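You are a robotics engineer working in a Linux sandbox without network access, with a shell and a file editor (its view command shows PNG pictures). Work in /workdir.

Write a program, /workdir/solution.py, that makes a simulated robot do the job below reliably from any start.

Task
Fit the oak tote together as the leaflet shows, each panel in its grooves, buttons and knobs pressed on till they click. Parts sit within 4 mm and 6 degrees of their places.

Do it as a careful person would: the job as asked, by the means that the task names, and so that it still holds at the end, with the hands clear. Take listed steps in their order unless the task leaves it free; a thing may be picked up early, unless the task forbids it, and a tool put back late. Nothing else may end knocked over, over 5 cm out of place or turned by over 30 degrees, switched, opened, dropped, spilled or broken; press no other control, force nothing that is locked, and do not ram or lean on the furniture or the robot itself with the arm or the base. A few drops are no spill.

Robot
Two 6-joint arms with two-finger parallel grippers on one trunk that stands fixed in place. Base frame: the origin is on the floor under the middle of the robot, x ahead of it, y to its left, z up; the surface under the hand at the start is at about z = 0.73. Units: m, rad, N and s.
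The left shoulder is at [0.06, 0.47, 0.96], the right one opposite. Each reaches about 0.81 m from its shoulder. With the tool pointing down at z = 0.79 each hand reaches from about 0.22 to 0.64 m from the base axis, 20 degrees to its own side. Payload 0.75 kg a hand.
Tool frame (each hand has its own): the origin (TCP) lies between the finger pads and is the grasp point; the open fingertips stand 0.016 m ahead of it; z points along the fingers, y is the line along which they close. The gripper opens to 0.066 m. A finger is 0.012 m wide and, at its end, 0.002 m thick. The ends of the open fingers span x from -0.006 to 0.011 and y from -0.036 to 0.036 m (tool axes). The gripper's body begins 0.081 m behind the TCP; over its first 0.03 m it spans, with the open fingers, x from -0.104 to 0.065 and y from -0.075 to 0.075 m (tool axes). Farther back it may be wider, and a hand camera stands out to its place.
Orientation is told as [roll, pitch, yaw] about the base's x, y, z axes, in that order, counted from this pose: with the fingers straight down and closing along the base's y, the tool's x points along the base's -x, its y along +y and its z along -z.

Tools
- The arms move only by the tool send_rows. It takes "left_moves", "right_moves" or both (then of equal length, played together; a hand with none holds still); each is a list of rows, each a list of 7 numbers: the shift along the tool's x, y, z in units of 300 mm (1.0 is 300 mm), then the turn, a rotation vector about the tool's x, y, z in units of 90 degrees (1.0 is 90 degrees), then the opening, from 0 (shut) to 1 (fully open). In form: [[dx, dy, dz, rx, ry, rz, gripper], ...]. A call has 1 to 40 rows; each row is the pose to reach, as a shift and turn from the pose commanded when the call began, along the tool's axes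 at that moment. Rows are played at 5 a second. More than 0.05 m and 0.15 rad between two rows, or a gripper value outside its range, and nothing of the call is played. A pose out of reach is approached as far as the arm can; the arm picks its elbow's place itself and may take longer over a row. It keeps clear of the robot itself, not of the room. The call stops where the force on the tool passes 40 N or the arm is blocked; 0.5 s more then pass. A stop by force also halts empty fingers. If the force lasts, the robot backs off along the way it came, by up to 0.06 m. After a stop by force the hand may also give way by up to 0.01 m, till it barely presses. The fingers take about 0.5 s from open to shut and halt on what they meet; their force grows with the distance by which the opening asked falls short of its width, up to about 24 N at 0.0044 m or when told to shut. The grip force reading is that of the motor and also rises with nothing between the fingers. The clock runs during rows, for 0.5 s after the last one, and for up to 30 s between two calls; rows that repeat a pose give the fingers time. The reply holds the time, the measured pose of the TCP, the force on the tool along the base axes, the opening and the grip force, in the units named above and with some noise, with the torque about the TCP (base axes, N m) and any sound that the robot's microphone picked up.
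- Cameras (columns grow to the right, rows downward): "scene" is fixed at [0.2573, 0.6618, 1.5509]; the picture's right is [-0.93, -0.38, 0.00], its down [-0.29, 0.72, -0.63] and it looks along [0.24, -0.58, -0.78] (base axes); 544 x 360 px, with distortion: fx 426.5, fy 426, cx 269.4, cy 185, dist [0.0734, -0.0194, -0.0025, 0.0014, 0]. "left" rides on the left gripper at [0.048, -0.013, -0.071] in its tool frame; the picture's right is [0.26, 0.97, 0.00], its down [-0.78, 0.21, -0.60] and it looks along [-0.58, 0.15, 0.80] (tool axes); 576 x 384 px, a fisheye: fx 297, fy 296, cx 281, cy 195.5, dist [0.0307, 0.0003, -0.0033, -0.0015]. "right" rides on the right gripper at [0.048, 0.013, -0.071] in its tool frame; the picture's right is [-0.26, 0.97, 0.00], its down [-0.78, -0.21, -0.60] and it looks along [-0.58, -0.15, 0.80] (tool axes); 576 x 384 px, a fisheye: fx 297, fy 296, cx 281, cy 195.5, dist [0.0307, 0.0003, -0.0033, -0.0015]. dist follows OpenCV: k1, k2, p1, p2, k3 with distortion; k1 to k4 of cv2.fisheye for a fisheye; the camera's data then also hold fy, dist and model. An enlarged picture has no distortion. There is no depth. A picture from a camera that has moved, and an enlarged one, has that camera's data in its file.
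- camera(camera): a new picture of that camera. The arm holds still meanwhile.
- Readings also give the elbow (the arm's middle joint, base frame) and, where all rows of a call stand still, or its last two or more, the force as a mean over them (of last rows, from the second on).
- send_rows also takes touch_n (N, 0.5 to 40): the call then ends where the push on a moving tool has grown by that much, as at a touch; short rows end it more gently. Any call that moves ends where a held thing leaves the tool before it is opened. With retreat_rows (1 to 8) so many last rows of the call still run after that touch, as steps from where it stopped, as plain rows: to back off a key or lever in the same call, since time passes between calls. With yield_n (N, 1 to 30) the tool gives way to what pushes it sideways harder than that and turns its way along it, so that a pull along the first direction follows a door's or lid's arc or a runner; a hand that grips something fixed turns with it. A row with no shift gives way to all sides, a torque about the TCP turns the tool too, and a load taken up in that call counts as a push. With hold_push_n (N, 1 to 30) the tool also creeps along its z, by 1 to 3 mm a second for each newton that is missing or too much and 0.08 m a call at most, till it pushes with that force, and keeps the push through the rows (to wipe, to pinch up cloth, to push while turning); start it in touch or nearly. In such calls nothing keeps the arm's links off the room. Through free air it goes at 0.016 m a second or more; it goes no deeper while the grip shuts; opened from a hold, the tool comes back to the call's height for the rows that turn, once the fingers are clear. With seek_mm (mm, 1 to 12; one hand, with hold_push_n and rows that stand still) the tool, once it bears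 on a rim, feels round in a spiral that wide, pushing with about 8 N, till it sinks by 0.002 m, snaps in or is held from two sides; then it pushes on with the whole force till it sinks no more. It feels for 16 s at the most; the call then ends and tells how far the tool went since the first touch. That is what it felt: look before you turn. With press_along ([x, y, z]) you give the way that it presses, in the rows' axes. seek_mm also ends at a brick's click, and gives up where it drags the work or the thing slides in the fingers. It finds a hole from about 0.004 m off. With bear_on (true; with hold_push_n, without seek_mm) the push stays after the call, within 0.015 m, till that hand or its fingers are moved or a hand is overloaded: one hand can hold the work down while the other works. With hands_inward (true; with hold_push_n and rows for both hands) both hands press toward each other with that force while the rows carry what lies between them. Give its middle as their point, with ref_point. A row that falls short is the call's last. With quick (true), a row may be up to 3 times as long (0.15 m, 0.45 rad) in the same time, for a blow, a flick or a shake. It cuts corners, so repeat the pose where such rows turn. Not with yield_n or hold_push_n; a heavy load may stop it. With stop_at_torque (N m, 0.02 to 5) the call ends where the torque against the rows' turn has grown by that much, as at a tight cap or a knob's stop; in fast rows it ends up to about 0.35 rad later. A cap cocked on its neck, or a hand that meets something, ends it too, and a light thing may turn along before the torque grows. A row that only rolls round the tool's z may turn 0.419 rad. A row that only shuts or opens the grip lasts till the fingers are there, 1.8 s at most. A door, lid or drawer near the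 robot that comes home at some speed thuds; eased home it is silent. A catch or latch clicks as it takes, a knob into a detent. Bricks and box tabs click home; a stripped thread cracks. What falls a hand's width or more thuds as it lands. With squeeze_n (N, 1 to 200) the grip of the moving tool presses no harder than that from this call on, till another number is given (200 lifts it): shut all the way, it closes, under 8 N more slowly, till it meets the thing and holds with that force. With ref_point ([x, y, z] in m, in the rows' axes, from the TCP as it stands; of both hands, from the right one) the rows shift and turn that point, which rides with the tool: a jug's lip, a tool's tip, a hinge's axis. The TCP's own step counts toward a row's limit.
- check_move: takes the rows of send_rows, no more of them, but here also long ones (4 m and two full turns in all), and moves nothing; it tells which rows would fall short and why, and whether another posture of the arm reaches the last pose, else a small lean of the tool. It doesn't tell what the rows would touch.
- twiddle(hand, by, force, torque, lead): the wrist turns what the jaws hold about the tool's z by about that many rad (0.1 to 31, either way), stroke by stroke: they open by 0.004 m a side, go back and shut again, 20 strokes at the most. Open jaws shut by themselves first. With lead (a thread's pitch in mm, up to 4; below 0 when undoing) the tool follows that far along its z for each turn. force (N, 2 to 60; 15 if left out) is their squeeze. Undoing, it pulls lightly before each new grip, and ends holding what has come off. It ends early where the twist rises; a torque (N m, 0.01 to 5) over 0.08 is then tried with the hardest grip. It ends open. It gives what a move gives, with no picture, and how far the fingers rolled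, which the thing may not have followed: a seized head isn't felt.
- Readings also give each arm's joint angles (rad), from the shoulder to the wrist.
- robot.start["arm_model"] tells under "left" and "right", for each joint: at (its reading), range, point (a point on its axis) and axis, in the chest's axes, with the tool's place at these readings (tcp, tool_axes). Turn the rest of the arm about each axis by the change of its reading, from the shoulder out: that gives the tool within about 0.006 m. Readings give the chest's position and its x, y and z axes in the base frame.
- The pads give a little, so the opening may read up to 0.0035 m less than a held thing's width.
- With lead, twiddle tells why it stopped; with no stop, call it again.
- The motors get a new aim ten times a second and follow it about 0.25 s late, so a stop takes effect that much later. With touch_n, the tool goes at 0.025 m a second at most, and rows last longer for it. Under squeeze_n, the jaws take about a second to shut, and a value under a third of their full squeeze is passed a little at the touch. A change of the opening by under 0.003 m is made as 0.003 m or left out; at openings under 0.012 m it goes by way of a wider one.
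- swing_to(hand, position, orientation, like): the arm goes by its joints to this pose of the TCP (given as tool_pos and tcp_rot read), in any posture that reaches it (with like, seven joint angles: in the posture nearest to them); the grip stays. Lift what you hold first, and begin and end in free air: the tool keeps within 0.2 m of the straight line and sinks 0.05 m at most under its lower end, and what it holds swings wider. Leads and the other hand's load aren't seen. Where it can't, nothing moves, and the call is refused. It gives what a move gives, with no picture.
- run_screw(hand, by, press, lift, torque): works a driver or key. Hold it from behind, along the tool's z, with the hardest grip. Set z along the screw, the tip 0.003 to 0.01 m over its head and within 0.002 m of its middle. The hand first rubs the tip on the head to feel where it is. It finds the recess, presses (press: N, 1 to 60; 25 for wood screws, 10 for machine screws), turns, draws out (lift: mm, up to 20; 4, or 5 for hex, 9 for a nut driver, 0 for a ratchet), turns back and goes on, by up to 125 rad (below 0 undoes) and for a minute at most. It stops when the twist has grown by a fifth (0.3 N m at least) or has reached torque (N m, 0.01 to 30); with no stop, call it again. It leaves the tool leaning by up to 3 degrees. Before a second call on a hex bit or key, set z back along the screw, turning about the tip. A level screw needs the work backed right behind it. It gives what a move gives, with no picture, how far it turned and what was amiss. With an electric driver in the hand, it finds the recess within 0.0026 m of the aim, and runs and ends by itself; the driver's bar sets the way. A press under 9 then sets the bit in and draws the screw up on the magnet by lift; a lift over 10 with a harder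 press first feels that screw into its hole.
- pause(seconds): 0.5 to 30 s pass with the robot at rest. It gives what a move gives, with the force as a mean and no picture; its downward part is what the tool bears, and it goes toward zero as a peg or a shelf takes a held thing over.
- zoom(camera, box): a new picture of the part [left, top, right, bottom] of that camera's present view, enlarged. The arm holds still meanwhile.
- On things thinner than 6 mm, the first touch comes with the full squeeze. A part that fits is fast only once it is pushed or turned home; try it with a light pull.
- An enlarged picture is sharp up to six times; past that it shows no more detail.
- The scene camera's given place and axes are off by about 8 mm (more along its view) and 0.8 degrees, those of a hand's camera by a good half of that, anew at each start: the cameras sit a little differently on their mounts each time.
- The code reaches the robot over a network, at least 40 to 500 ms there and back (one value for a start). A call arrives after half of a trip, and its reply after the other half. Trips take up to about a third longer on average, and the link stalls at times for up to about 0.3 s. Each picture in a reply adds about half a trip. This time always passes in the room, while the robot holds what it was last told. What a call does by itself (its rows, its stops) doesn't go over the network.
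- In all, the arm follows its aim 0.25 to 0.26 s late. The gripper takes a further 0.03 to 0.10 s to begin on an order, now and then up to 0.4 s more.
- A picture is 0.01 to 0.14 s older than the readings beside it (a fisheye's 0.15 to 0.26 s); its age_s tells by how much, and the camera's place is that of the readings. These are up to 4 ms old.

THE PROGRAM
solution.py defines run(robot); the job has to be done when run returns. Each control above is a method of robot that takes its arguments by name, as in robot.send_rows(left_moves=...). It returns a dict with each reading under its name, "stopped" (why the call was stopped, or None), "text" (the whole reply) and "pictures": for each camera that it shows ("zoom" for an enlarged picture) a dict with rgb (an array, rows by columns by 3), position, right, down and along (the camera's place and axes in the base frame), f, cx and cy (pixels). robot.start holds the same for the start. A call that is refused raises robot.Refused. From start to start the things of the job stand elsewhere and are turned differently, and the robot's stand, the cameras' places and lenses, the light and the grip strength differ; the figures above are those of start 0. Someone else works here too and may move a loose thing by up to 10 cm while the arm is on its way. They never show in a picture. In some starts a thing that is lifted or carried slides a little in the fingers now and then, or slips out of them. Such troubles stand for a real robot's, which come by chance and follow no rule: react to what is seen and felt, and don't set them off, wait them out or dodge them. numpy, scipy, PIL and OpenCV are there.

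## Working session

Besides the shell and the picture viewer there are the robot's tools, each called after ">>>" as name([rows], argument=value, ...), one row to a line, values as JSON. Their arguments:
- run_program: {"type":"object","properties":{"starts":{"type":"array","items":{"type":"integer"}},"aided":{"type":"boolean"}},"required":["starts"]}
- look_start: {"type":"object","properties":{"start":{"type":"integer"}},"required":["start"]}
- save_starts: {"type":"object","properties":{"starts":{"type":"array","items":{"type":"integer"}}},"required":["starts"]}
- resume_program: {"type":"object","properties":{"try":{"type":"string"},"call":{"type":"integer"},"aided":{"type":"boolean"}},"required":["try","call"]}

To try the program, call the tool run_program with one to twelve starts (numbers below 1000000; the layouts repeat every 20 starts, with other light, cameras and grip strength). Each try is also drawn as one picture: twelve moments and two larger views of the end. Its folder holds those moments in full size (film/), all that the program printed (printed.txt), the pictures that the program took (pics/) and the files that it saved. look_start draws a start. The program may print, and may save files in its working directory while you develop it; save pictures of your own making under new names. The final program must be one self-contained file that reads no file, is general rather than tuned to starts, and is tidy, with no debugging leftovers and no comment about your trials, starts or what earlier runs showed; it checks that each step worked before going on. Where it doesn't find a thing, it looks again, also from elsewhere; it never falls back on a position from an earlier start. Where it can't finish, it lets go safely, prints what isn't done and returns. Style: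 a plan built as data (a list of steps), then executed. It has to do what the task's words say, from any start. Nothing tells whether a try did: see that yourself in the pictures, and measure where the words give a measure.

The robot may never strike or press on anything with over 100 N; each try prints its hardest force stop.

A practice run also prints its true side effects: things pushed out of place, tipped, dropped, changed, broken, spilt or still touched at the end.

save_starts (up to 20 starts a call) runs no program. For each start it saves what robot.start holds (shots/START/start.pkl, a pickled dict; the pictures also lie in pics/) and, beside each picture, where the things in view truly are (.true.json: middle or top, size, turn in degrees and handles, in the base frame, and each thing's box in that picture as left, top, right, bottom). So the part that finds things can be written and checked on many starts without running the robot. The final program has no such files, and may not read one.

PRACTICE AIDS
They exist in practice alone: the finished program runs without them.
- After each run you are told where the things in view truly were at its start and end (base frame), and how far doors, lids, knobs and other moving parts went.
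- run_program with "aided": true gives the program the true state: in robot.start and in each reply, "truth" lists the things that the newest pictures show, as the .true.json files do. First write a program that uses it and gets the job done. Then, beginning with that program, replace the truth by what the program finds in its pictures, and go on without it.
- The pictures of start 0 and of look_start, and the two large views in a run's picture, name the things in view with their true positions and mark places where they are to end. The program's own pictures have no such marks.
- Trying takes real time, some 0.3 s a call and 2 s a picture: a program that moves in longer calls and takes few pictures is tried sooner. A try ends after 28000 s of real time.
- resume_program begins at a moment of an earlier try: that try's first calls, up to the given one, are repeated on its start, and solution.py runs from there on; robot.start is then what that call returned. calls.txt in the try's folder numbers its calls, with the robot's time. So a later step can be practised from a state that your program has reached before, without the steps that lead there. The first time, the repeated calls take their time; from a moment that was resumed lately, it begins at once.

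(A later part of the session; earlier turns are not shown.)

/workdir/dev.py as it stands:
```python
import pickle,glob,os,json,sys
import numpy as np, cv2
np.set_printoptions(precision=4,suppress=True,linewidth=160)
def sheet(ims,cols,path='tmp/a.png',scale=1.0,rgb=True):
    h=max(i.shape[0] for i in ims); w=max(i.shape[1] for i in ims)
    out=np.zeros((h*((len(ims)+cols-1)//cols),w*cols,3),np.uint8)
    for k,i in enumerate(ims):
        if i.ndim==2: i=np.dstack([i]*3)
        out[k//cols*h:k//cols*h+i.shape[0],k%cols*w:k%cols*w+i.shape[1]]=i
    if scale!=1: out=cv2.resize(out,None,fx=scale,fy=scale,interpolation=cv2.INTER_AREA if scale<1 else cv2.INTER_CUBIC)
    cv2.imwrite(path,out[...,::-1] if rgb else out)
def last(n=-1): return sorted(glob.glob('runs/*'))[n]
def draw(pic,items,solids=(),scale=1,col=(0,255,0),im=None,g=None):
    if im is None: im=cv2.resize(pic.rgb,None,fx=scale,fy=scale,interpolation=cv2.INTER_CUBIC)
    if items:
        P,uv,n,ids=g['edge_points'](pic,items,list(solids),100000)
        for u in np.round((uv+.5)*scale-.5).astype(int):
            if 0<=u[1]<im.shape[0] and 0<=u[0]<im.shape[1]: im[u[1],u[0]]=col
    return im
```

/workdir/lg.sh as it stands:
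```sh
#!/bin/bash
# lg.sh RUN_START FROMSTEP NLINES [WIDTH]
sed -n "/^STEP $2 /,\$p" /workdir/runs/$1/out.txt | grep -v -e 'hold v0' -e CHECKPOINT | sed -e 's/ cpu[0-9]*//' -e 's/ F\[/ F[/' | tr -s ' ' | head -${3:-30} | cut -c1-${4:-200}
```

```bash
cd /workdir && cat src/e_arm.py; cat vs2.py; python vs2.py 3 1.0 035_start93:258,259,260,261,262,263,264,265,271
```

```text
# --------------------------------------------------------------------------------------
# One arm: its calibration, its motions and its camera
# --------------------------------------------------------------------------------------
class Trouble(Exception):
    """A step did not go as planned."""


SAG = np.array([[0, -9, 5, 0, 0, 0], [0, 55, 0, 0, 50, 0]]) * 1e-3      # rad a joint gives: fixed, per metre of lever
STICK = np.array([[3, 6, 5.5, 4, 3.5, 4], [0, 11, 0, 0, 0, 0]]) * 1e-3   # rad it trails its command, likewise
GIVE = np.array([0, 2.4, 3.0, 10, 10, 0]) * 1e-3                         # rad it gives for each N m
HOVER = 2.2 * MM


def camera_mount(side):
    axes = np.array([[0.256 * side, -0.7755, -0.577], [0.9667, 0.206 * side, 0.152 * side], [0, -0.5967, 0.8025]])
    return pose(nearest_rotation(axes), (0.0483, -0.0128 * side, -0.0712))


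class Arm:
    """Postures q are joint readings; poses are where the tool truly is, as far as the calibration knows."""

    def __init__(self, robot, name):
        self.robot, self.name, self.side = robot, name, 1 if name == "left" else -1
        self.chain = Chain(robot.start["arm_model"][name], np.array(robot.start["chest position"]))
        self.errors = np.zeros(12)
        self.told_mount = self.mount = camera_mount(self.side)
        self.lens = Picture(robot.start["pictures"][name])
        self.opening = FULL_GAP
        self.partner, self.held, self.hold, self.snaps = None, None, None, 0
        self.note(robot.start)
        self.rest()

    def note(self, reply):
        self.reply = reply
        turn = Rotation.from_euler("xyz", reply[self.name + "_tcp_rot"]).as_matrix() @ TOOL_DOWN
        self.q = self.chain.solve(pose(turn, reply[self.name + "_tool_pos"]))
        self.gap = reply[self.name + "_finger_gap"]

    def rest(self):
        """Takes the present posture as the wanted one, after a call that ended on its own terms."""
        self.want, self.drive, self.trim = self.q, np.zeros(6), np.zeros(6)
        self.aim = self.command(self.q)

    def command(self, q):
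        """The pose to ask for so that the joints, with their sag and friction, come to rest at q."""
        lever = -self.chain.jacobian(q)[2]
        stick = STICK[0] + STICK[1] * np.abs(lever)
        return self.chain.tool(q + self.trim - SAG[0] - SAG[1] * lever + stick * self.drive)

    def footing(self):
        return twist(self.errors[:6], self.chain.shoulder)

    def tool(self, q=None):
        return self.footing() @ self.chain.tool((self.q if q is None else q) + self.errors[6:])

    def posture(self, T):
        return self.chain.solve(inv(self.footing()) @ T) - self.errors[6:]

    def room(self, T):
        return self.chain.room(self.posture(T))

    def boxes(self, q, gap=None, load=True):
        fore, tool, _ = self.chain.frames(q + self.errors[6:])
        hand = hand_boxes(max(self.gap, self.opening) if gap is None else gap)
        if load and self.held:
            hand += self.held.shape.bulk.at(self.hold)
        return hand.at(self.footing() @ tool) + FOREARM.bulk.at(self.footing() @ fore)

    def solids(self, q):
        """The hand and forearm, as things that hide others."""
        fore, tool, _ = self.chain.frames(q + self.errors[6:])
        fore, tool = self.footing() @ fore, self.footing() @ tool
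        return [(BODY, tool), (FOREARM, fore)] + [(FINGERS[k], tool @ shift(y=(k - 0.5) * self.gap)) for k in (0, 1)]

    def send(self, aims):
        """Plays commanded poses, one a row, and tells why the call was stopped, if it was."""
        aims = [blend(A, B, share) for A, B in zip([self.aim, *aims], aims)
                for share in shares(max(norm((B - A)[:3, 3]) / 0.048, turn_between(A, B) / 0.145))]
        if len(aims) > 40:
            return self.send(aims[:len(aims) // 2]) or self.send(aims[len(aims) // 2:])
        steps = inv(self.aim) @ np.array(aims)
        rows = np.column_stack([steps[:, :3, 3] / 0.3, rotvec(steps) / (math.pi / 2),
                                np.full(len(steps), self.opening / FULL_GAP)])
        try:
            self.note(self.robot.send_rows(**{self.name + "_moves": rows.tolist()}))
        except self.robot.Refused as refusal:
            self.want, self.drive = self.q, np.zeros(6)
            raise Trouble(f"a move of the {self.name} hand was refused: {refusal}")
        self.aim = aims[-1]
        if self.held:
            self.held.T = self.tool() @ self.hold
        self.snaps += any("snap" in line or "click" in line for line in self.reply["text"].split("\n") if "heard" in line)
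        stopped = self.reply["stopped"] or ("out of reach" if "out of reach" in self.reply["text"] else None)
        if stopped:
            self.rest()
        return stopped

    def follow(self, path, pace, learn=0.5):
        """Runs through the postures with a soft start and a softer end; `pace` is the longest row at each."""
        pace, path = np.broadcast_to(pace, len(path)), np.vstack([self.want, path])
        T = self.chain.tool(path)
        lengths = np.maximum(np.linalg.norm(np.diff(T[:, :3, 3], axis=0), axis=1), 0.33 * turn_between(T[1:], T[:-1]))
        run = np.r_[0, np.cumsum(np.maximum(lengths, 0.25 * np.abs(np.diff(path, axis=0)).max(1)) + 1e-9)]
        done, aims = 0.0, []
        while done < run[-1]:
            done = min(run[-1], done + min(np.interp(done, run[1:], pace), 6 * MM + done, 0.45 * (run[-1] - done) + 0.6 * MM))
            q = np.array([np.interp(done, run, path[:, j]) for j in range(6)])
            self.drive = np.clip(self.drive + (q - self.want) / 2e-3, -1, 1)
            self.want = q
            aims.append(self.command(q))
        stopped = self.send(aims + aims[-1:])
        self.trim += learn * (self.want - self.q)
        return stopped

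    def straight(self, *poses):
        """Postures along straight lines from the wanted pose through the given ones."""
        out, last = [], self.tool(self.want)
        for T in poses:
            out += [blend(last, T, share) for share in shares(max(norm((T - last)[:3, 3]) / 0.008, turn_between(T, last) / 0.04))]
            last = T
        return self.posture(np.array(out))

    def slide(self, *poses, pace=0.012, learn=0.5):
        path = self.straight(*poses)
        if self.chain.room(path).min() < -0.16 or np.abs(np.diff(np.vstack([self.want, path]), axis=0)).max() > 0.6:
            raise Trouble(f"the {self.name} hand cannot go straight there")
        return self.follow(path, pace, learn)

    def steps_to(self, T, point):
        """Joint steps that bring a point of the tool to its place at T, without and with the turn, and the rates."""
        tool = self.tool()
        here = apply(tool, point)
        J = lever_to(tool[:3, 3], here) @ self.chain.jacobian(self.q + self.errors[6:])
        miss = np.r_[apply(T, point) - here, rotvec(T @ inv(tool))]
        return np.r_[np.linalg.solve(J[:3, :3], miss[:3]), 0, 0, 0], np.linalg.solve(J, miss), J

    def edge_in(self, T, point, tolerance, turn):
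        """Works the joints against their friction till the shoulder alone would lower a point of the tool to its
        place at T. `tolerance` is a matrix that scales a level miss to the miss allowed."""
        push, ramp = np.zeros(6), np.zeros(6)
        for attempt in range(16):
            step, full, J = self.steps_to(T, point)
            rates = J[:2, [0, 2]] - np.outer(J[:2, 1], J[2, [0, 2]]) / J[2, 1]
            misses = tolerance @ rates * step[[0, 2]] / (1 + (attempt / 12) ** 2)
            height = -step[1] * J[2, 1] - step[2] * J[2, 2]
            turned = turn_between(T, self.tool()) > turn * (1 + attempt / 5)
            if height < -1.5 * MM or not turned and norm(misses.sum(1)) < 1 and 0.6 * MM < height < 4 * MM:
                return
            step = full if turned else step
            step[1] += HOVER / J[2, 1]
            size = np.linalg.norm(misses, axis=0)
            on = np.r_[size[0] > 0.5, not 0.9 * MM < height < 3.6 * MM, size[1] > 0.5, np.abs(step[3:]) > 0.4 * turn]
            ramp = np.where(np.sign(step) * on == push, np.minimum(ramp + 0.25, 1.5), 0)
            push = np.sign(step) * on
            self.drive, self.want = push * (0.7 + ramp), self.q + step * on
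            if self.send([self.command(self.want)] * 2):
                return

    def plunge(self, T, point, depth):
        """Lowers a point of the tool by the shoulder alone, gently; tells how far below its place at T it got."""
        start, rate = self.q, self.steps_to(T, point)[2][2, 1]
        sunk = lambda: apply(T, point)[2] - apply(self.tool(), point)[2]
        way, self.drive = depth - sunk(), np.eye(6)[1]
        for extra in (0, 3 * MM, 6 * MM):
            stages = (1, 1) if extra else (0.25, 0.5, 0.75, 1, 1)
            if self.send([self.command(start - self.drive * s * (way + extra) / rate) for s in stages]):
                break
            if sunk() > depth - MM:
                break
        self.want = self.q
        return sunk()

    def bear_down(self, T, point, most, done):
        """Pushes a point of the tool down along the upright line through its place at T, harder step by step, till
        `done` accepts its height above that place or the force reaches `most`; then eases off."""
        height = lambda: apply(self.tool(), point)[2] - apply(T, point)[2]
        lever = -self.steps_to(T, point)[2][2]
        self.drive = np.sign(lever) * (np.abs(lever) > 0.04)
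        for force in np.arange(2, most + 1, 2.0):
            q = self.posture(moved(T, UP * height())) + GIVE * lever * force
            if self.send([self.command(q)] * 2) or done(height()):
                break
        self.want, self.drive = self.q, np.zeros(6)
        self.send([blend(self.aim, self.command(self.q), share) for share in (0.5, 1, 1)])

    def grip(self, opening, rows=4):
        self.opening = float(np.clip(opening, 0, FULL_GAP))
        return self.send([self.aim] * rows)

    def picture(self, points=None, margin=0.01):
        """A whole picture, or an enlarged one that takes in the points with a margin about them."""
        if points is None:
            data = self.robot.camera(camera=self.name)["pictures"][self.name]
        else:
            P = apply(inv(self.tool() @ self.mount), np.reshape(points, (-1, 3)))
            depth = np.maximum(P[:, 2:], 0.5 * np.linalg.norm(P, axis=1, keepdims=True))
            lo, hi = ((P[:, :2] - margin) / depth).min(0), ((P[:, :2] + margin) / depth).max(0)
            (u, v), half = (lo + hi) / 2, min((hi - lo).max() / 2, 1.1)
            ends = self.lens.pixels([[u - half, v, 1], [u + half, v, 1]])
            left = int(np.clip(ends[0, 0], 0, self.lens.w - 100))
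            right = int(np.clip(ends[1, 0], left + 100, self.lens.w))
            row = int(np.clip(ends[:, 1].mean(), 12, self.lens.h - 12))
            data = self.robot.zoom(camera=self.name, box=[left, row - 10, right, row + 10])["pictures"]["zoom"]
        pic = Picture(data)
        pic.arm, pic.gap, pic.q = self, self.gap, self.chain.solve(pic.told @ inv(self.told_mount))
        self.correct(pic)
        pic.screens += [(shape, inv(pic.T) @ T) for shape, T in in_view(pic, self.partner.solids(self.partner.q))]
        if self.held:
            self.held.T = self.tool(pic.q) @ self.hold
        return pic

    def correct(self, pic):
        pic.T = self.tool(pic.q) @ self.mount
        pic.screens = [(FINGERS[k], inv(self.mount) @ shift(y=(k - 0.5) * pic.gap)) for k in (0, 1)]

    def find_mount(self, pics):
        """Finds where the camera sits on the hand from the fingers' edges in its pictures."""
        for pic in pics:
            pic.T, pic.screens = self.told_mount, []
        starts = pose(None, np.array(list(itertools.product((-5, 0, 5), (-5, 0, 5), (-9, -4.5, 0, 4.5, 9)))) * MM)
        found = fit_from(starts, pics, [(finger_edges(pics[0].gap), np.eye(4))], [], self.told_mount[:3, 3], spread(2.5, 0.5), 100)
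        self.mount = inv(found.motion) @ self.told_mount
        for pic in pics:
            self.correct(pic)


class Calibration:
    """Finds both arms' errors from sightings of level landmarks on the mat, and the landmarks' places with them."""

    def __init__(self, arms):
        self.arms, self.landmarks, self.sightings = arms, [], []

    def add(self, pic, landmark, found, seen):
        if landmark not in self.landmarks:
            self.landmarks.append(landmark)
        tcp = pic.arm.tool(pic.q)[:3, 3]
        cov = carried(np.linalg.inv(found.info + np.linalg.inv(spread(50, 10))), found.pivot, tcp) + spread(0.25, 0.06)
        self.sightings.append((pic.arm, pic.q, landmark, inv(pic.T) @ seen, np.linalg.inv(cov)))

    def solve(self):
        """The unknowns are each arm's footing and joint offsets, the mat's height and each landmark's place on it."""
        deviations = np.r_[[6 * MM] * 3, 0.4 * DEG, 0.4 * DEG, 0.2 * DEG, [0.7 * DEG] * 3, 2 * DEG, 2.5 * DEG, 4 * DEG]
        free = np.ones(1 + 3 * len(self.landmarks))
        prior = np.r_[deviations, deviations, free] ** -2.0
        for _ in range(6):
            H, g = np.diag(prior), -prior * np.r_[self.arms[0].errors, self.arms[1].errors, 0 * free]
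            for arm, q, landmark, seen, info in self.sightings:
                tool, k, n = arm.tool(q), 12 * self.arms.index(arm), 25 + 3 * self.landmarks.index(landmark)
                r = untwist(tool @ arm.mount @ seen @ inv(landmark.T), tool[:3, 3])
                J = np.zeros((6, len(prior)))
                J[:, k:k + 6] = lever_to(arm.chain.shoulder, tool[:3, 3])
                J[:, k + 6:k + 12] = arm.chain.jacobian(q + arm.errors[6:])
                J[:, [n, n + 1, 24, n + 2]] = -lever_to(landmark.T[:3, 3], tool[:3, 3])[:, [0, 1, 2, 5]]
                W = J.T @ info / math.sqrt(1 + r @ info @ r / 30)
                H += W @ J
                g -= W @ r
            step = np.linalg.solve(H, g)
            for k, arm in enumerate(self.arms):
                arm.errors = arm.errors + step[12 * k:12 * k + 12]
            for landmark, (x, y, yaw) in zip(self.landmarks, step[25:].reshape(-1, 3)):
                landmark.T = upright(landmark.T[:3, 3] + (x, y, step[24]), yaw_of(landmark.T) + yaw)
# vs2.py cols scale run:n,n,n run:n ...
from dev import *
ims=[cv2.imread(f'{glob.glob("runs/"+a.split(":")[0])[0]}/v{int(n):03d}.jpg') for a in sys.argv[3:] for n in a.split(':')[1].split(',')]
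sheet(ims,int(sys.argv[1]),scale=float(sys.argv[2]),rgb=False)
```

View /workdir/tmp/a.png

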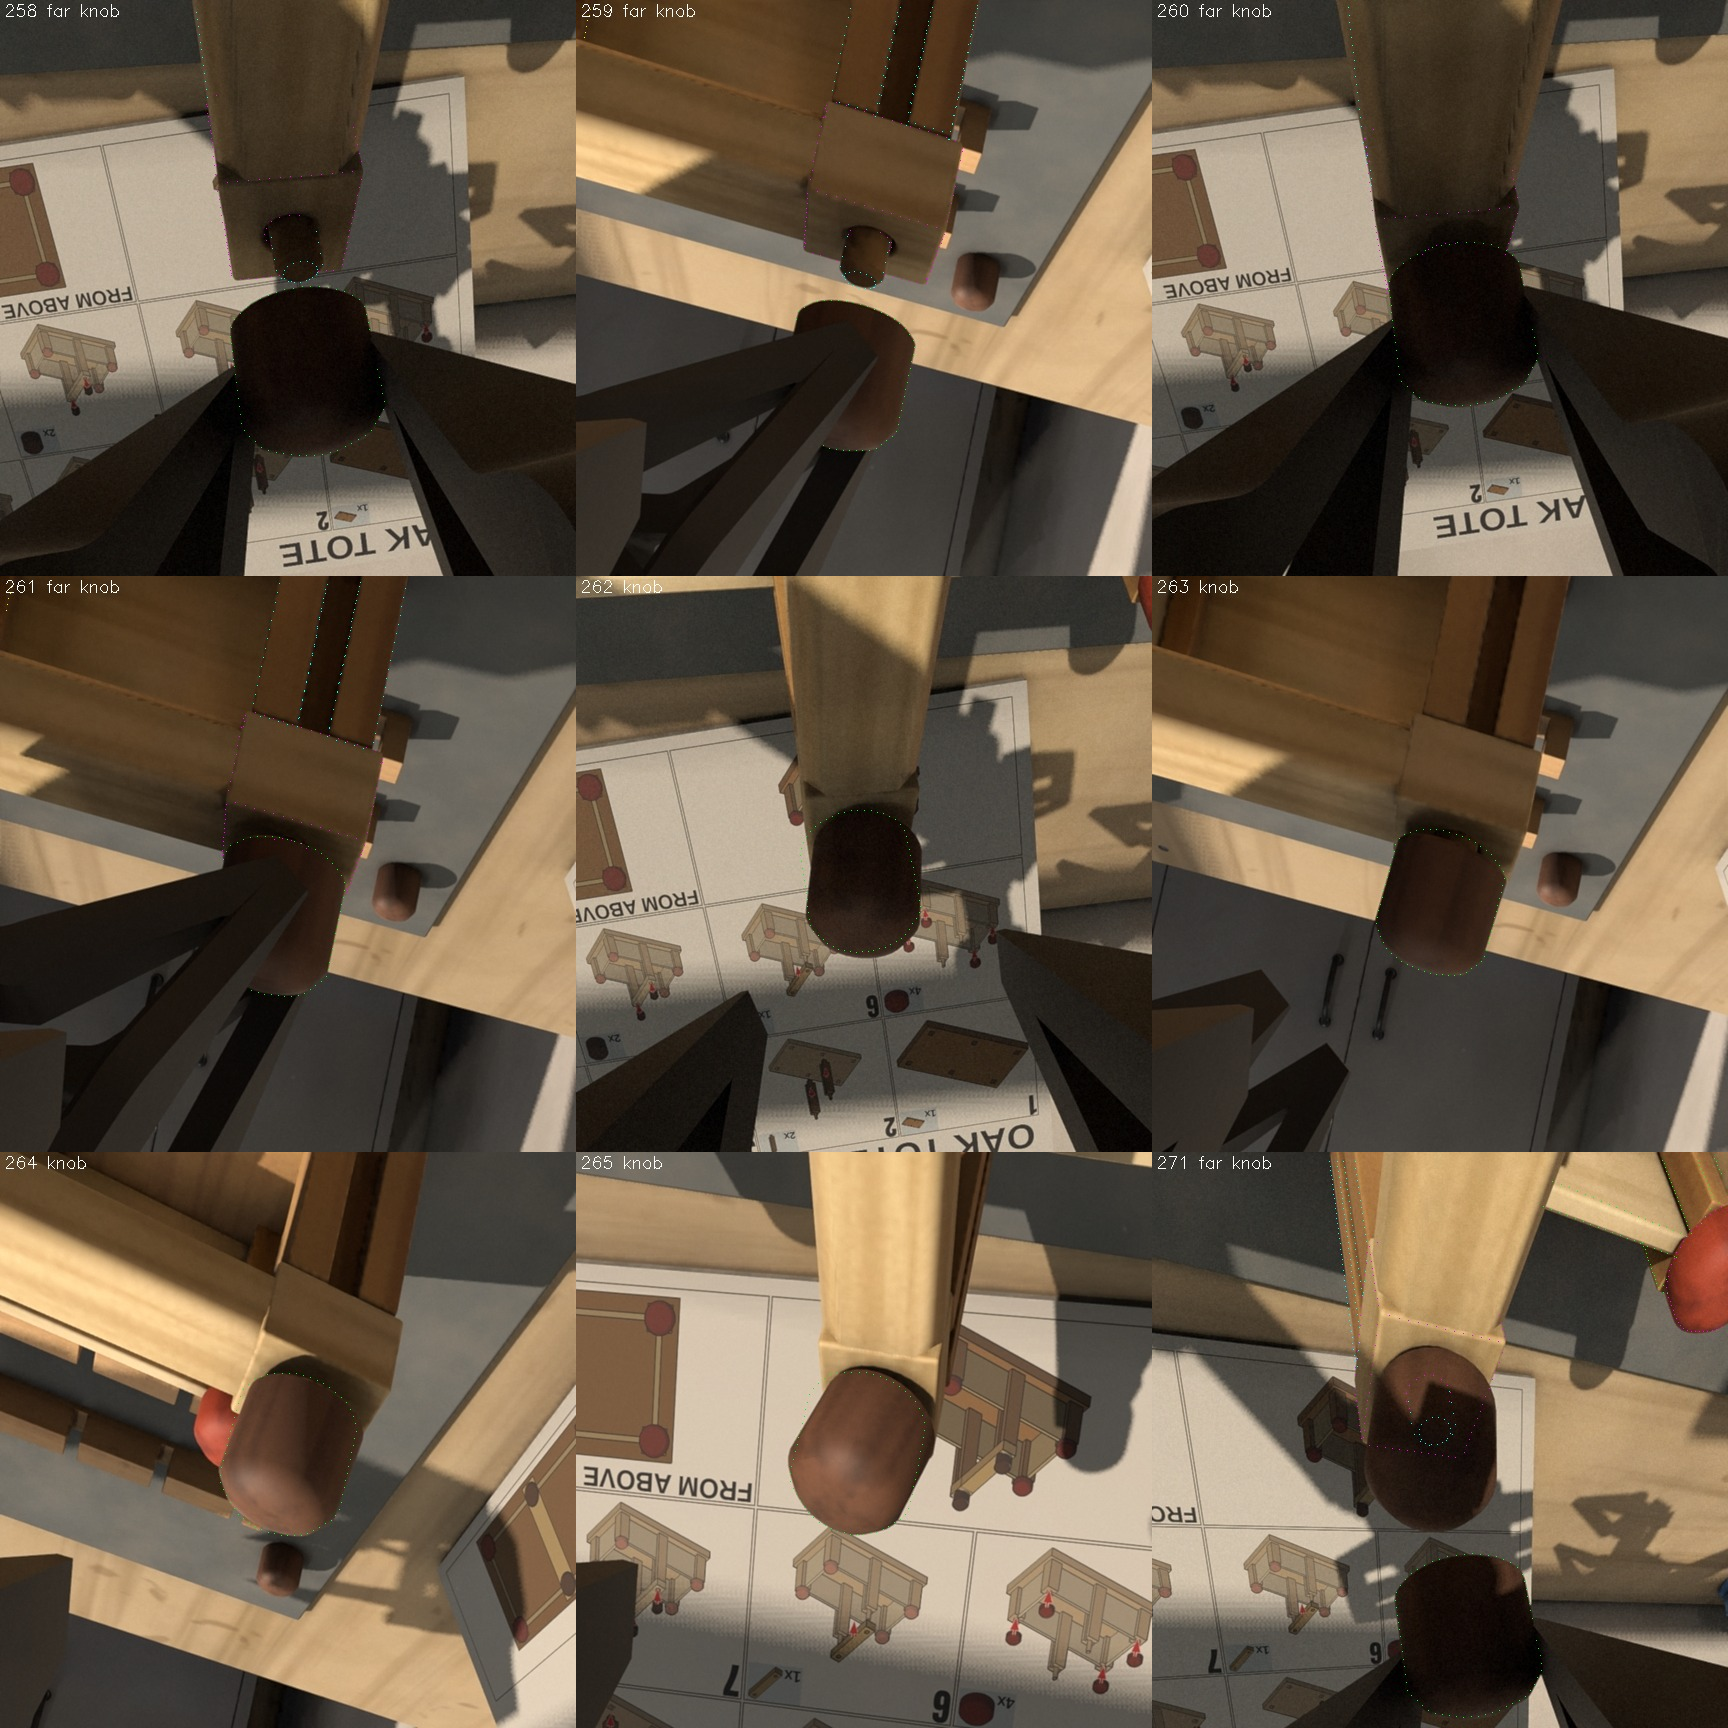

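```bash
cd /workdir && ./lg.sh 035_start94 3 75 200
```

```text
STEP 3 far right post [214 t520 m399]
[222 t541 m399] sight corner post [ 0.4 -0.5 -0.4] 1deg tilt 0 0.47 v[46, 47, 48]
[222 t541 m399] pick left corner post [484. 331. 755.] p[ 0. 0. 14.] az180 t65 room 0.35
 see v49 [-0.3 -1. -0.2 0.3 0.1 -1.5] 0.44/29
 shut [ 0.2 0.2 -0.6 0.1 0. -0.3] F[-3.8, 0.2, 4.1] gap 44.8
 hold v50 own [ 0.3 -0.1 0.2 -0.3 -0.2 -0.5] 0.50/18 0.51/18 gap 25.2
[230 t561 m399] hand over from left p[ 0. 0. 55.] az0 t35 at [275. -87. 891.]
 hold v51 own [ 0.2 0.1 -0.2 -0.9 0. -0.3] 0.54/21 0.54/21 gap 25.2
 see v52 [-1.6 0.4 1.3 -1. -0. -0.5] 0.57/34
 shut [-0.7 0.2 -0.8 -0. -0.1 0. ] F[9.6, 4.1, -4.9] gap 44.8
 let go at [275.4 -86.3 894.6] [25.9 37.8] F[-4.0, 10.6, 0.6] gap 25.2
 hold v53 own [ 3. -0. -2.2 0. 0.8 0.3] 0.50/17 0.52/18 gap 24.8
[245 t599 m399] fit right p[-0. 4. 54.] az90 t36 drop 0 room 0.32
 look v[54, 55] miss [-0.7 -5. 38.6] rot [-1. -0.3 -0.8] sc [61 58] tote [0.4 4.4 0.2] F[-5.8, -3.5, 1.4] gap 24.8
 look v[56, 57] miss [ 5.9 -4.6 16.7] rot [-1.1 -0.8 0.3] sc [61 57] tote [-0.2 0.1 -0. ] F[-2.4, -1.9, 3.8] gap 24.8
 look v[58, 59] miss [ 1.9 -1.5 14.7] rot [ 0. 0.2 -0.3] sc [54 55] tote [ 0.2 0.6 -0.5] F[-5.4, -3.1, -0.9] gap 24.8
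 edged 8 [-0.3 -0.9 3.2] [ 0.9 -0.3 3.2 -0.1 0.4 0.7] F[-5.4, -2.8, 0.1] gap 24.8
 plunged 3 [ 0.4 -0.9 2. ] F[-4.9, -4.0, 11.4] gap 24.8
 look v[60, 61] miss [ 7.2 -1.5 0.1] rot [ 1.5 -1.9 0.5] sc [64 60] tote [-0.1 -0.3 -0.7] F[-4.9, -4.0, 11.4] gap 24.8
 look v[62, 63] miss [-0.7 1.1 5.2] rot [0.7 1.9 0.1] sc [54 58] tote [ 0. 0.4 -0.7] F[16.4, 8.3, -0.5] gap 24.8
 edged 6 [ 0.7 -0.9 2.8] [ 1.4 0.6 2.8 -0.2 -0.3 -0.2] F[11.4, 3.6, 4.8] gap 24.8
 plunged 3 [ 1.6 -1.5 3. ] F[-8.0, -4.1, 10.2] gap 24.8
 look v[64, 65] miss [ 4.1 -2.7 3.8] rot [-0.2 0.2 -0.9] sc [55 59] tote [ 0.2 0. -0.9] F[-8.0, -4.1, 10.2] gap 24.8
 look v[66, 67] miss [ 4.1 -0.2 7.6] rot [ 0.1 -0.1 0.2] sc [56 55] tote [ 0.2 0.1 -0.8] F[11.7, 5.8, -0.1] gap 24.8
 edged 5 [ 1. -1.8 4. ] [ 1.2 0.5 4. 0.3 -0.1 0.1] F[-11.4, -6.3, 8.0] gap 24.8
 plunged 3 [ 2.4 -1.9 3.5] F[-9.0, -5.3, 12.3] gap 24.8
 look v[68, 69] miss [ 5.9 -2.2 3.1] rot [ 0.5 0.6 -0.7] sc [53 59] tote [-0.1 0. -0.8] F[-9.0, -5.3, 12.3] gap 24.8
 look v[70, 71] miss [ 5.8 -1.1 4.6] rot [-0.1 -1. -0.2] sc [52 52] tote [-0.2 0.2 -0.9] F[14.5, 7.5, -0.7] gap 24.8
 look v[72, 73] miss [3.6 2.2 1.3] rot [0.6 1.5 0.4] sc [55 59] tote [ 0.2 -0.8 -0.2] F[-4.5, -1.7, 0.0] gap 24.8
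 edged 1 [1.3 0. 3.9] [ 0.6 0.4 3.9 -0.1 -0.2 -0. ] F[-5.9, -2.2, 0.3] gap 24.8
 plunged 3 [1.1 0.6 0.8] F[-12.3, -8.0, 9.0] gap 24.8
 look v[74, 75] miss [ 5.1 -0.2 0.7] rot [ 0.5 0.2 -0.4] sc [60 55] tote [-0.1 -0. 0.2] F[-12.3, -8.0, 9.0] gap 24.8
 look v[76, 77] miss [ 4. -1.1 9. ] rot [-0.1 0.1 0.4] sc [59 56] tote [0.1 0.2 0. ] F[13.9, 7.4, -0.2] gap 24.8
 edged 3 [ 0.2 -1.9 3.9] [0.7 0.5 3.9 0.3 0. 0.2] F[-9.1, -4.9, 1.9] gap 24.8
 plunged 3 [ 0.3 -0.8 1.1] F[-6.8, -3.6, 8.5] gap 24.8
 look v[78, 79] miss [ 4.6 -1.9 0.8] rot [ 0.6 -0.3 -0.4] sc [60 53] tote [-0.4 -0.2 0.1] F[-6.8, -3.6, 8.5] gap 24.8
 look v[80, 81] miss [4.3 0.4 6.4] rot [0.1 0.2 0.2] sc [58 58] tote [0.5 0.1 0.1] F[12.9, 7.2, 0.3] gap 24.8
 edged 4 [-0.4 0.1 3.6] [ 1.1 0.2 3.6 -0.3 -0.1 -0.2] F[-5.0, -3.6, -0.2] gap 24.8
 plunged 3 [-1.2 0.6 0.6] F[-5.0, -3.3, 10.2] gap 24.8
 look v[82, 83] miss [ 3. -0.2 0.6] rot [ 0.6 0. -0.5] sc [61 55] tote [0. 0.1 0.3] F[-5.0, -3.3, 10.2] gap 24.8
PRINT [338 t728 m399] far right post: the far right post does not go in
 hold v84 own [ 0.3 -0.3 -0.6 -0.1 -0.3 0.5] 0.46/15 0.46/15 gap 24.8
 hold v85 side SLIP [-4.6 -2.9 -2.4 1. -0.5 0.2] 0.28/8 0.52/32 gap 24.8
 hold settled [-4.4 -3.2 -2.3 0.9 -0.5 0.2]
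[341 t735 m399] fit right p[-3. 2. 49.] az89 t37 drop 0 room 0.32
 look v[86, 87] miss [ 1. 1.2 32.1] rot [0.3 0.4 0. ] sc [42 57] tote [0.1 0.2 0.1] F[4.3, 1.7, 0.3] gap 24.8
 look v[88, 89] miss [ 4.6 -4.4 16. ] rot [-1. -0.4 0.2] sc [56 56] tote [-0.2 0.3 -0.3] F[0.1, 0.1, 3.2] gap 24.8
 look v[90, 91] miss [ 6.1 -2.6 11. ] rot [-0.9 -0.2 -0.1] sc [55 55] tote [ 0.4 -0.2 -0.5] F[-4.6, -2.5, 2.4] gap 24.8
 look v[92, 93] miss [2.1 0.9 8.8] rot [0.8 0. 0.1] sc [52 59] tote [-0. 0.3 -0.7] F[-9.5, -4.3, 1.0] gap 24.8
 edged 4 [ 0.7 -0.8 3.9] [ 1.4 0.6 3.9 0.5 -0.1 0.3] F[-6.1, -3.4, 1.8] gap 24.8
 plunged 3 [ 2.3 -0.7 2.7] F[-9.8, -5.4, 11.7] gap 24.8
 look v[94, 95] miss [ 4.2 -2.6 2.3] rot [ 0.1 -0.7 -0.1] sc [58 53] tote [-0. 0.2 -0.7] F[-9.8, -5.4, 11.7] gap 24.8
PRINT [366 t789 m399] far right post: the corner post has slipped in the fingers
 hold v96 own [-1.7 0.2 2. -0.2 0.8 0.6] 0.44/13 0.46/14 gap 24.8
 hold v97 side SLIP [-6.3 -1.6 -0.2 0.8 0.4 0.4] 0.18/-2 0.52/31 gap 24.8
 hold settled [-6.1 -1.8 -0.1 0.7 0.4 0.5]
[369 t795 m399] fit right p[-2. 2. 49.] az90 t38 drop 0 room 0.31
 look v[98, 99] miss [ 2.5 -0.3 24.4] rot [0.2 0.7 0. ] sc [51 54] tote [-0.1 -0.4 -0.3] F[15.8, 8.0, -1.3] gap 24.8
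 look v[100, 101] miss [ 5.4 -1.6 12.5] rot [ 0.1 -0.4 -0.3] sc [67 53] tote [-0.2 -0.4 -0.1] F[0.7, 0.5, 3.1] gap 24.8
 look v[102, 103] miss [ 6.5 -2.6 11.2] rot [-0.8 -2.5 0.9] sc [57 50] tote [ 0.1 0.5 -0.2] F[4.5, 2.2, 3.0] gap 24.8
PRINT [379 t824 m399] far right post: the corner post has slipped in the fingers
[379 t824 m399] ABANDON
 let go at [ 400.5 -150.7 752. ] [-45.4 -55.4] F[-1.5, -3.8, 2.9] gap 24.8
[394 t864 m399] searched {'corner post': 1} found [('corner post', array([ 375., -127., 755.]), 91)]
[400 t885 m399] sight corner post [-1.4 0.2 2.3] 1deg tilt 0 0.43 v[104, 105, 106]
[400 t885 m399] pick right corner post [348. 82. 758.] p[ 0. 0. 35.] az0 t25 [-12. 0.] room 0.11
 see v107 [ 0.5 -1.2 -2.3 0.4 0.5 -0.8] 0.49/32
 shut [-0.1 0.6 -0.4 -0.1 0.2 0. ] F[-7.7, -17.7, 2.5] gap 44.8
 hold v108 own SLIP [ 3. 0.7 -3. 1.5 -0.2 -0.2] 0.47/15 0.46/15 gap 25.2
 hold v109 side [-0.6 0.4 -1.5 0.7 -0.9 0.8] 0.51/26 0.51/26 gap 25.2
 hold settled [ 3. 0.6 -2.9 1.9 -0.2 0.6]
[410 t910 m399] fit right p[ 0. 4. 33.] az94 t25 drop 0 room 0.21
 look v[110, 111] miss [ 3.4 0.7 27.7] rot [0.4 1. 0.9] sc [60 55] tote [-0.2 -0.9 -0.4] F[1.5, 0.8, 1.7] gap 25.2
 look v[112, 113] miss [ 1.9 -1.1 8.4] rot [-0.2 0.2 0.7] sc [60 55] tote [ 0.3 0.5 -0.9] F[7.3, 3.3, 1.0] gap 24.8
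 edged 4 [ 0.6 -0.7 3.7] [ 0.7 0.6 3.7 -0.5 -0.1 -0.3] F[-7.6, -4.9, 2.9] gap 24.8
```

```bash
cd /workdir && head -70 runs/035_start94/out.txt | grep -v -e CHECKPOINT | cut -c1-220; python vs2.py 4 0.8 035_start94:58,59,60,61,72,73,74,75,80,81,82,83
```

```text
found tal:e0 tal:e1 but:e0 but:587,235,748 but:e0 but:e1 kno:594,-87,752 kno:401,-318,752t7 bar:e1 cor:e1 cor:e1 cor:e1 cor:e1t90
STEP 0 far tall post [62 t156 cpu106 m399]
[68 t199 cpu109 m399] sight button [-0.1 -0.8  0.2] 6deg tilt 2 0.50 v[1, 2, 3]
[68 t199 cpu112 m399] pick left button [591.  88. 739.] p[ 0.  0. 12.] az-15 t30  ^ room 0.17
  see v4 [-0.7 -0.1  0.   0.6 -1.   2.5] 0.60/14
  shut [-1.2  0.2  0.7 -0.2  0.1  0.2] F[-9.4, 7.2, 4.0] gap 50.0
  hold v5 own  [-0.9 -0.  -0.7 -0.   2.6  0. ] 0.77/13 0.76/13 gap 30.8
[76 t215 cpu113 m399] set down left at [386. 226. 759.]  
  hold v6 own  [ 0.1 -0.  -0.1 -0.1  0.4  0.1] 0.78/13 0.79/13 gap 30.8
  let go at [387.3 226.5 760. ] [ 0.2 -0.6] F[-5.9, 5.7, 14.1] gap 30.8
[85 t233 cpu116 m399] pick left tall post [519. 291. 759.] p[ 0.  0. 95.] az180 t45   room 0.60
  see v7 [ 0.7 -0.5  0.1 -0.3 -0.1  2.1] 0.62/42
  shut [ 0.1 -0.9  0.2 -0.1 -0.1  0.1] F[1.4, -0.6, 3.7] gap 44.8
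  hold v8 own  [-0.9 -0.2  0.6  0.2  0.   0.1] 0.47/21 0.49/23 gap 24.8
[94 t254 cpu118 m399] fit left p[-0.  0. 95.] az-90 t45 drop 0 room 0.23
  hold v0 both  [ 0.3 -0.2 -1.   0.1 -0.2  0.2] 0.48/25 0.48/26 gap 24.8
  look v[9, 10] miss [ 1.1 -3.6 35.5] rot [-0.7 -0.2  0.2] sc [86 64] tote [-1.   0.3  1.1] F[-13.5, 10.7, -0.4] gap 24.8
  look v[11, 12] miss [-1.4 -0.6 11.5] rot [-0.3  0.5 -0.2] sc [78 62] tote [-0.1 -0.3  1. ] F[1.7, -1.1, 3.4] gap 24.8
  edged 0 [-0.5 -0.3  3.5] [ 0.3 -0.5  3.5 -0.1  0.1  0.1] F[-0.9, 1.0, 2.1] gap 24.8
  plunged 1 [ 0.2 -0.3 -4.2] F[-12.5, 7.6, 1.1] gap 24.8
  look v[13, 14] miss [ 0.4  0.1 -4.3] rot [ 0.4  0.5 -0.3] sc [76 62] tote [ 0.2 -0.5  0.7] F[-12.5, 7.6, 1.1] gap 24.8
  seated 3 [-2.7 -1.2  1.2] F[6.6, -4.0, 7.8] gap 24.8
  let go at [537.8   7.  760.6] [-0.6  0.3] F[6.6, -4.0, 7.8] gap 24.8
[113 t288 cpu124 m399] measure [-0.2 -0.2  0.2  0.   0.   0.8] 0.66 v[15, 16] 
STEP 1 near tall post [113 t288 cpu124 m399]
[113 t288 cpu124 m399] pick left tall post [519. 225. 759.] p[ 0.  0. 65.] az-90 t45   room 0.20
  see v17 [-0.2 -1.2  0.2  0.  -0.3  0.9] 0.66/27
  shut [ 0.7  0.1  0.5  0.1 -0.3 -0.1] F[-6.2, 4.1, 3.5] gap 44.8
  hold v18 own  [-0.1 -0.2 -0.4  0.  -1.1 -0.2] 0.69/18 0.70/18 gap 25.2
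[121 t308 cpu126 m399] fit left p[ 1.  0. 65.] az0 t44 drop 0 room 0.39
  hold v0 both  [-0.1 -0.1  0.1  0.4  0.5  0.1] 0.53/29 0.53/29 gap 25.2
  look v[19, 20] miss [ 1.5  1.9 31.2] rot [ 1.  -0.  -0.9] sc [60 60] tote [ 0.2 -0.7  0.7] F[-5.3, 8.8, 0.6] gap 25.2
  look v[21, 22] miss [-3.2  0.9  9.7] rot [0.1 0.9 0.2] sc [56 58] tote [ 0.3 -0.2  0. ] F[-1.6, 5.8, 1.7] gap 25.2
  edged 4 [-1.  -0.2  2. ] [ 0.2 -1.   2.  -0.2 -0.2  0.3] F[3.0, -6.4, -0.9] gap 25.2
  plunged 3 [-0.7  0.8 -6.1] F[1.0, -3.0, 3.8] gap 25.2
  look v[23, 24] miss [-0.5  0.5 -6.1] rot [-0.4 -0.4  0.5] sc [72 68] tote [ 0.3  0.9 -0.1] F[1.0, -3.0, 3.8] gap 25.2
  seated 3 [-1.3 -0.4  1.7] F[-0.9, -2.1, 7.1] gap 25.2
  let go at [421.7   8.2 760.3] [ 0.  -0.8] F[-0.9, -2.1, 7.1] gap 25.2
[147 t351 cpu133 m399] measure [-0.3 -0.4  0.5  0.1  0.3 -1.4] 0.56 v[25, 26] 
STEP 2 far left post [147 t351 cpu133 m399]
[153 t368 cpu137 m399] sight knob [-1.1 -0.9  2.9] 3deg tilt 3 0.50 v[27, 28, 29]
[153 t368 cpu140 m399] pick right knob [592. -87. 742.] p[ 0.  0. 15.] az15 t30   room 0.16
  see v30 [ 0.7  0.9 -1.8  0.  -0.2 -0.8] 0.49/11
  shut [-0.2  0.2  0.1  0.   0.1  0.1] F[-12.0, -11.1, 3.0] gap 44.8
  hold v31 own  [ 2.7  0.1 -1.9 -0.2  2.2  0. ] 0.74/12 0.76/13 gap 26.0
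[162 t386 cpu142 m399] set down right at [352. -26. 739.]  
  hold v32 own  [ 0.7 -0.1 -0.5  0.2  0.5 -0.1] 0.76/13 0.77/13 gap 25.2
  let go at [351.6 -26.2 740.6] [-0.2 -0.1] F[-6.2, -11.6, 7.3] gap 25.2
[179 t430 cpu146 m399] sight corner post [ 0.3 -0.2  0.1] 1deg tilt 0 0.41 v[33, 34, 35]
[179 t430 cpu146 m399] pick left corner post [306. 312. 756.] p[ 0.  0. 35.] az180 t25   room 0.37
  see v36 [-0.1 -0.6 -0.1  0.3  0.  -0.4] 0.46/38
  shut [-0.7 -0.4 -0.6  0.1  0.1  0.1] F[0.1, 1.1, 4.6] gap 44.8
  hold v37 own  [-0.8 -0.2 -0.9 -0.9  0.2 -0.1] 0.52/27 0.52/27 gap 25.2
[188 t454 cpu150 m399] fit left p[ 0.  0. 33.] az-2 t25 drop 0 room 0.39
  hold v0 both  [-0.2  0.  -0.3  0.5  1.1  0. ] 0.45/22 0.46/25 gap 25.2
```

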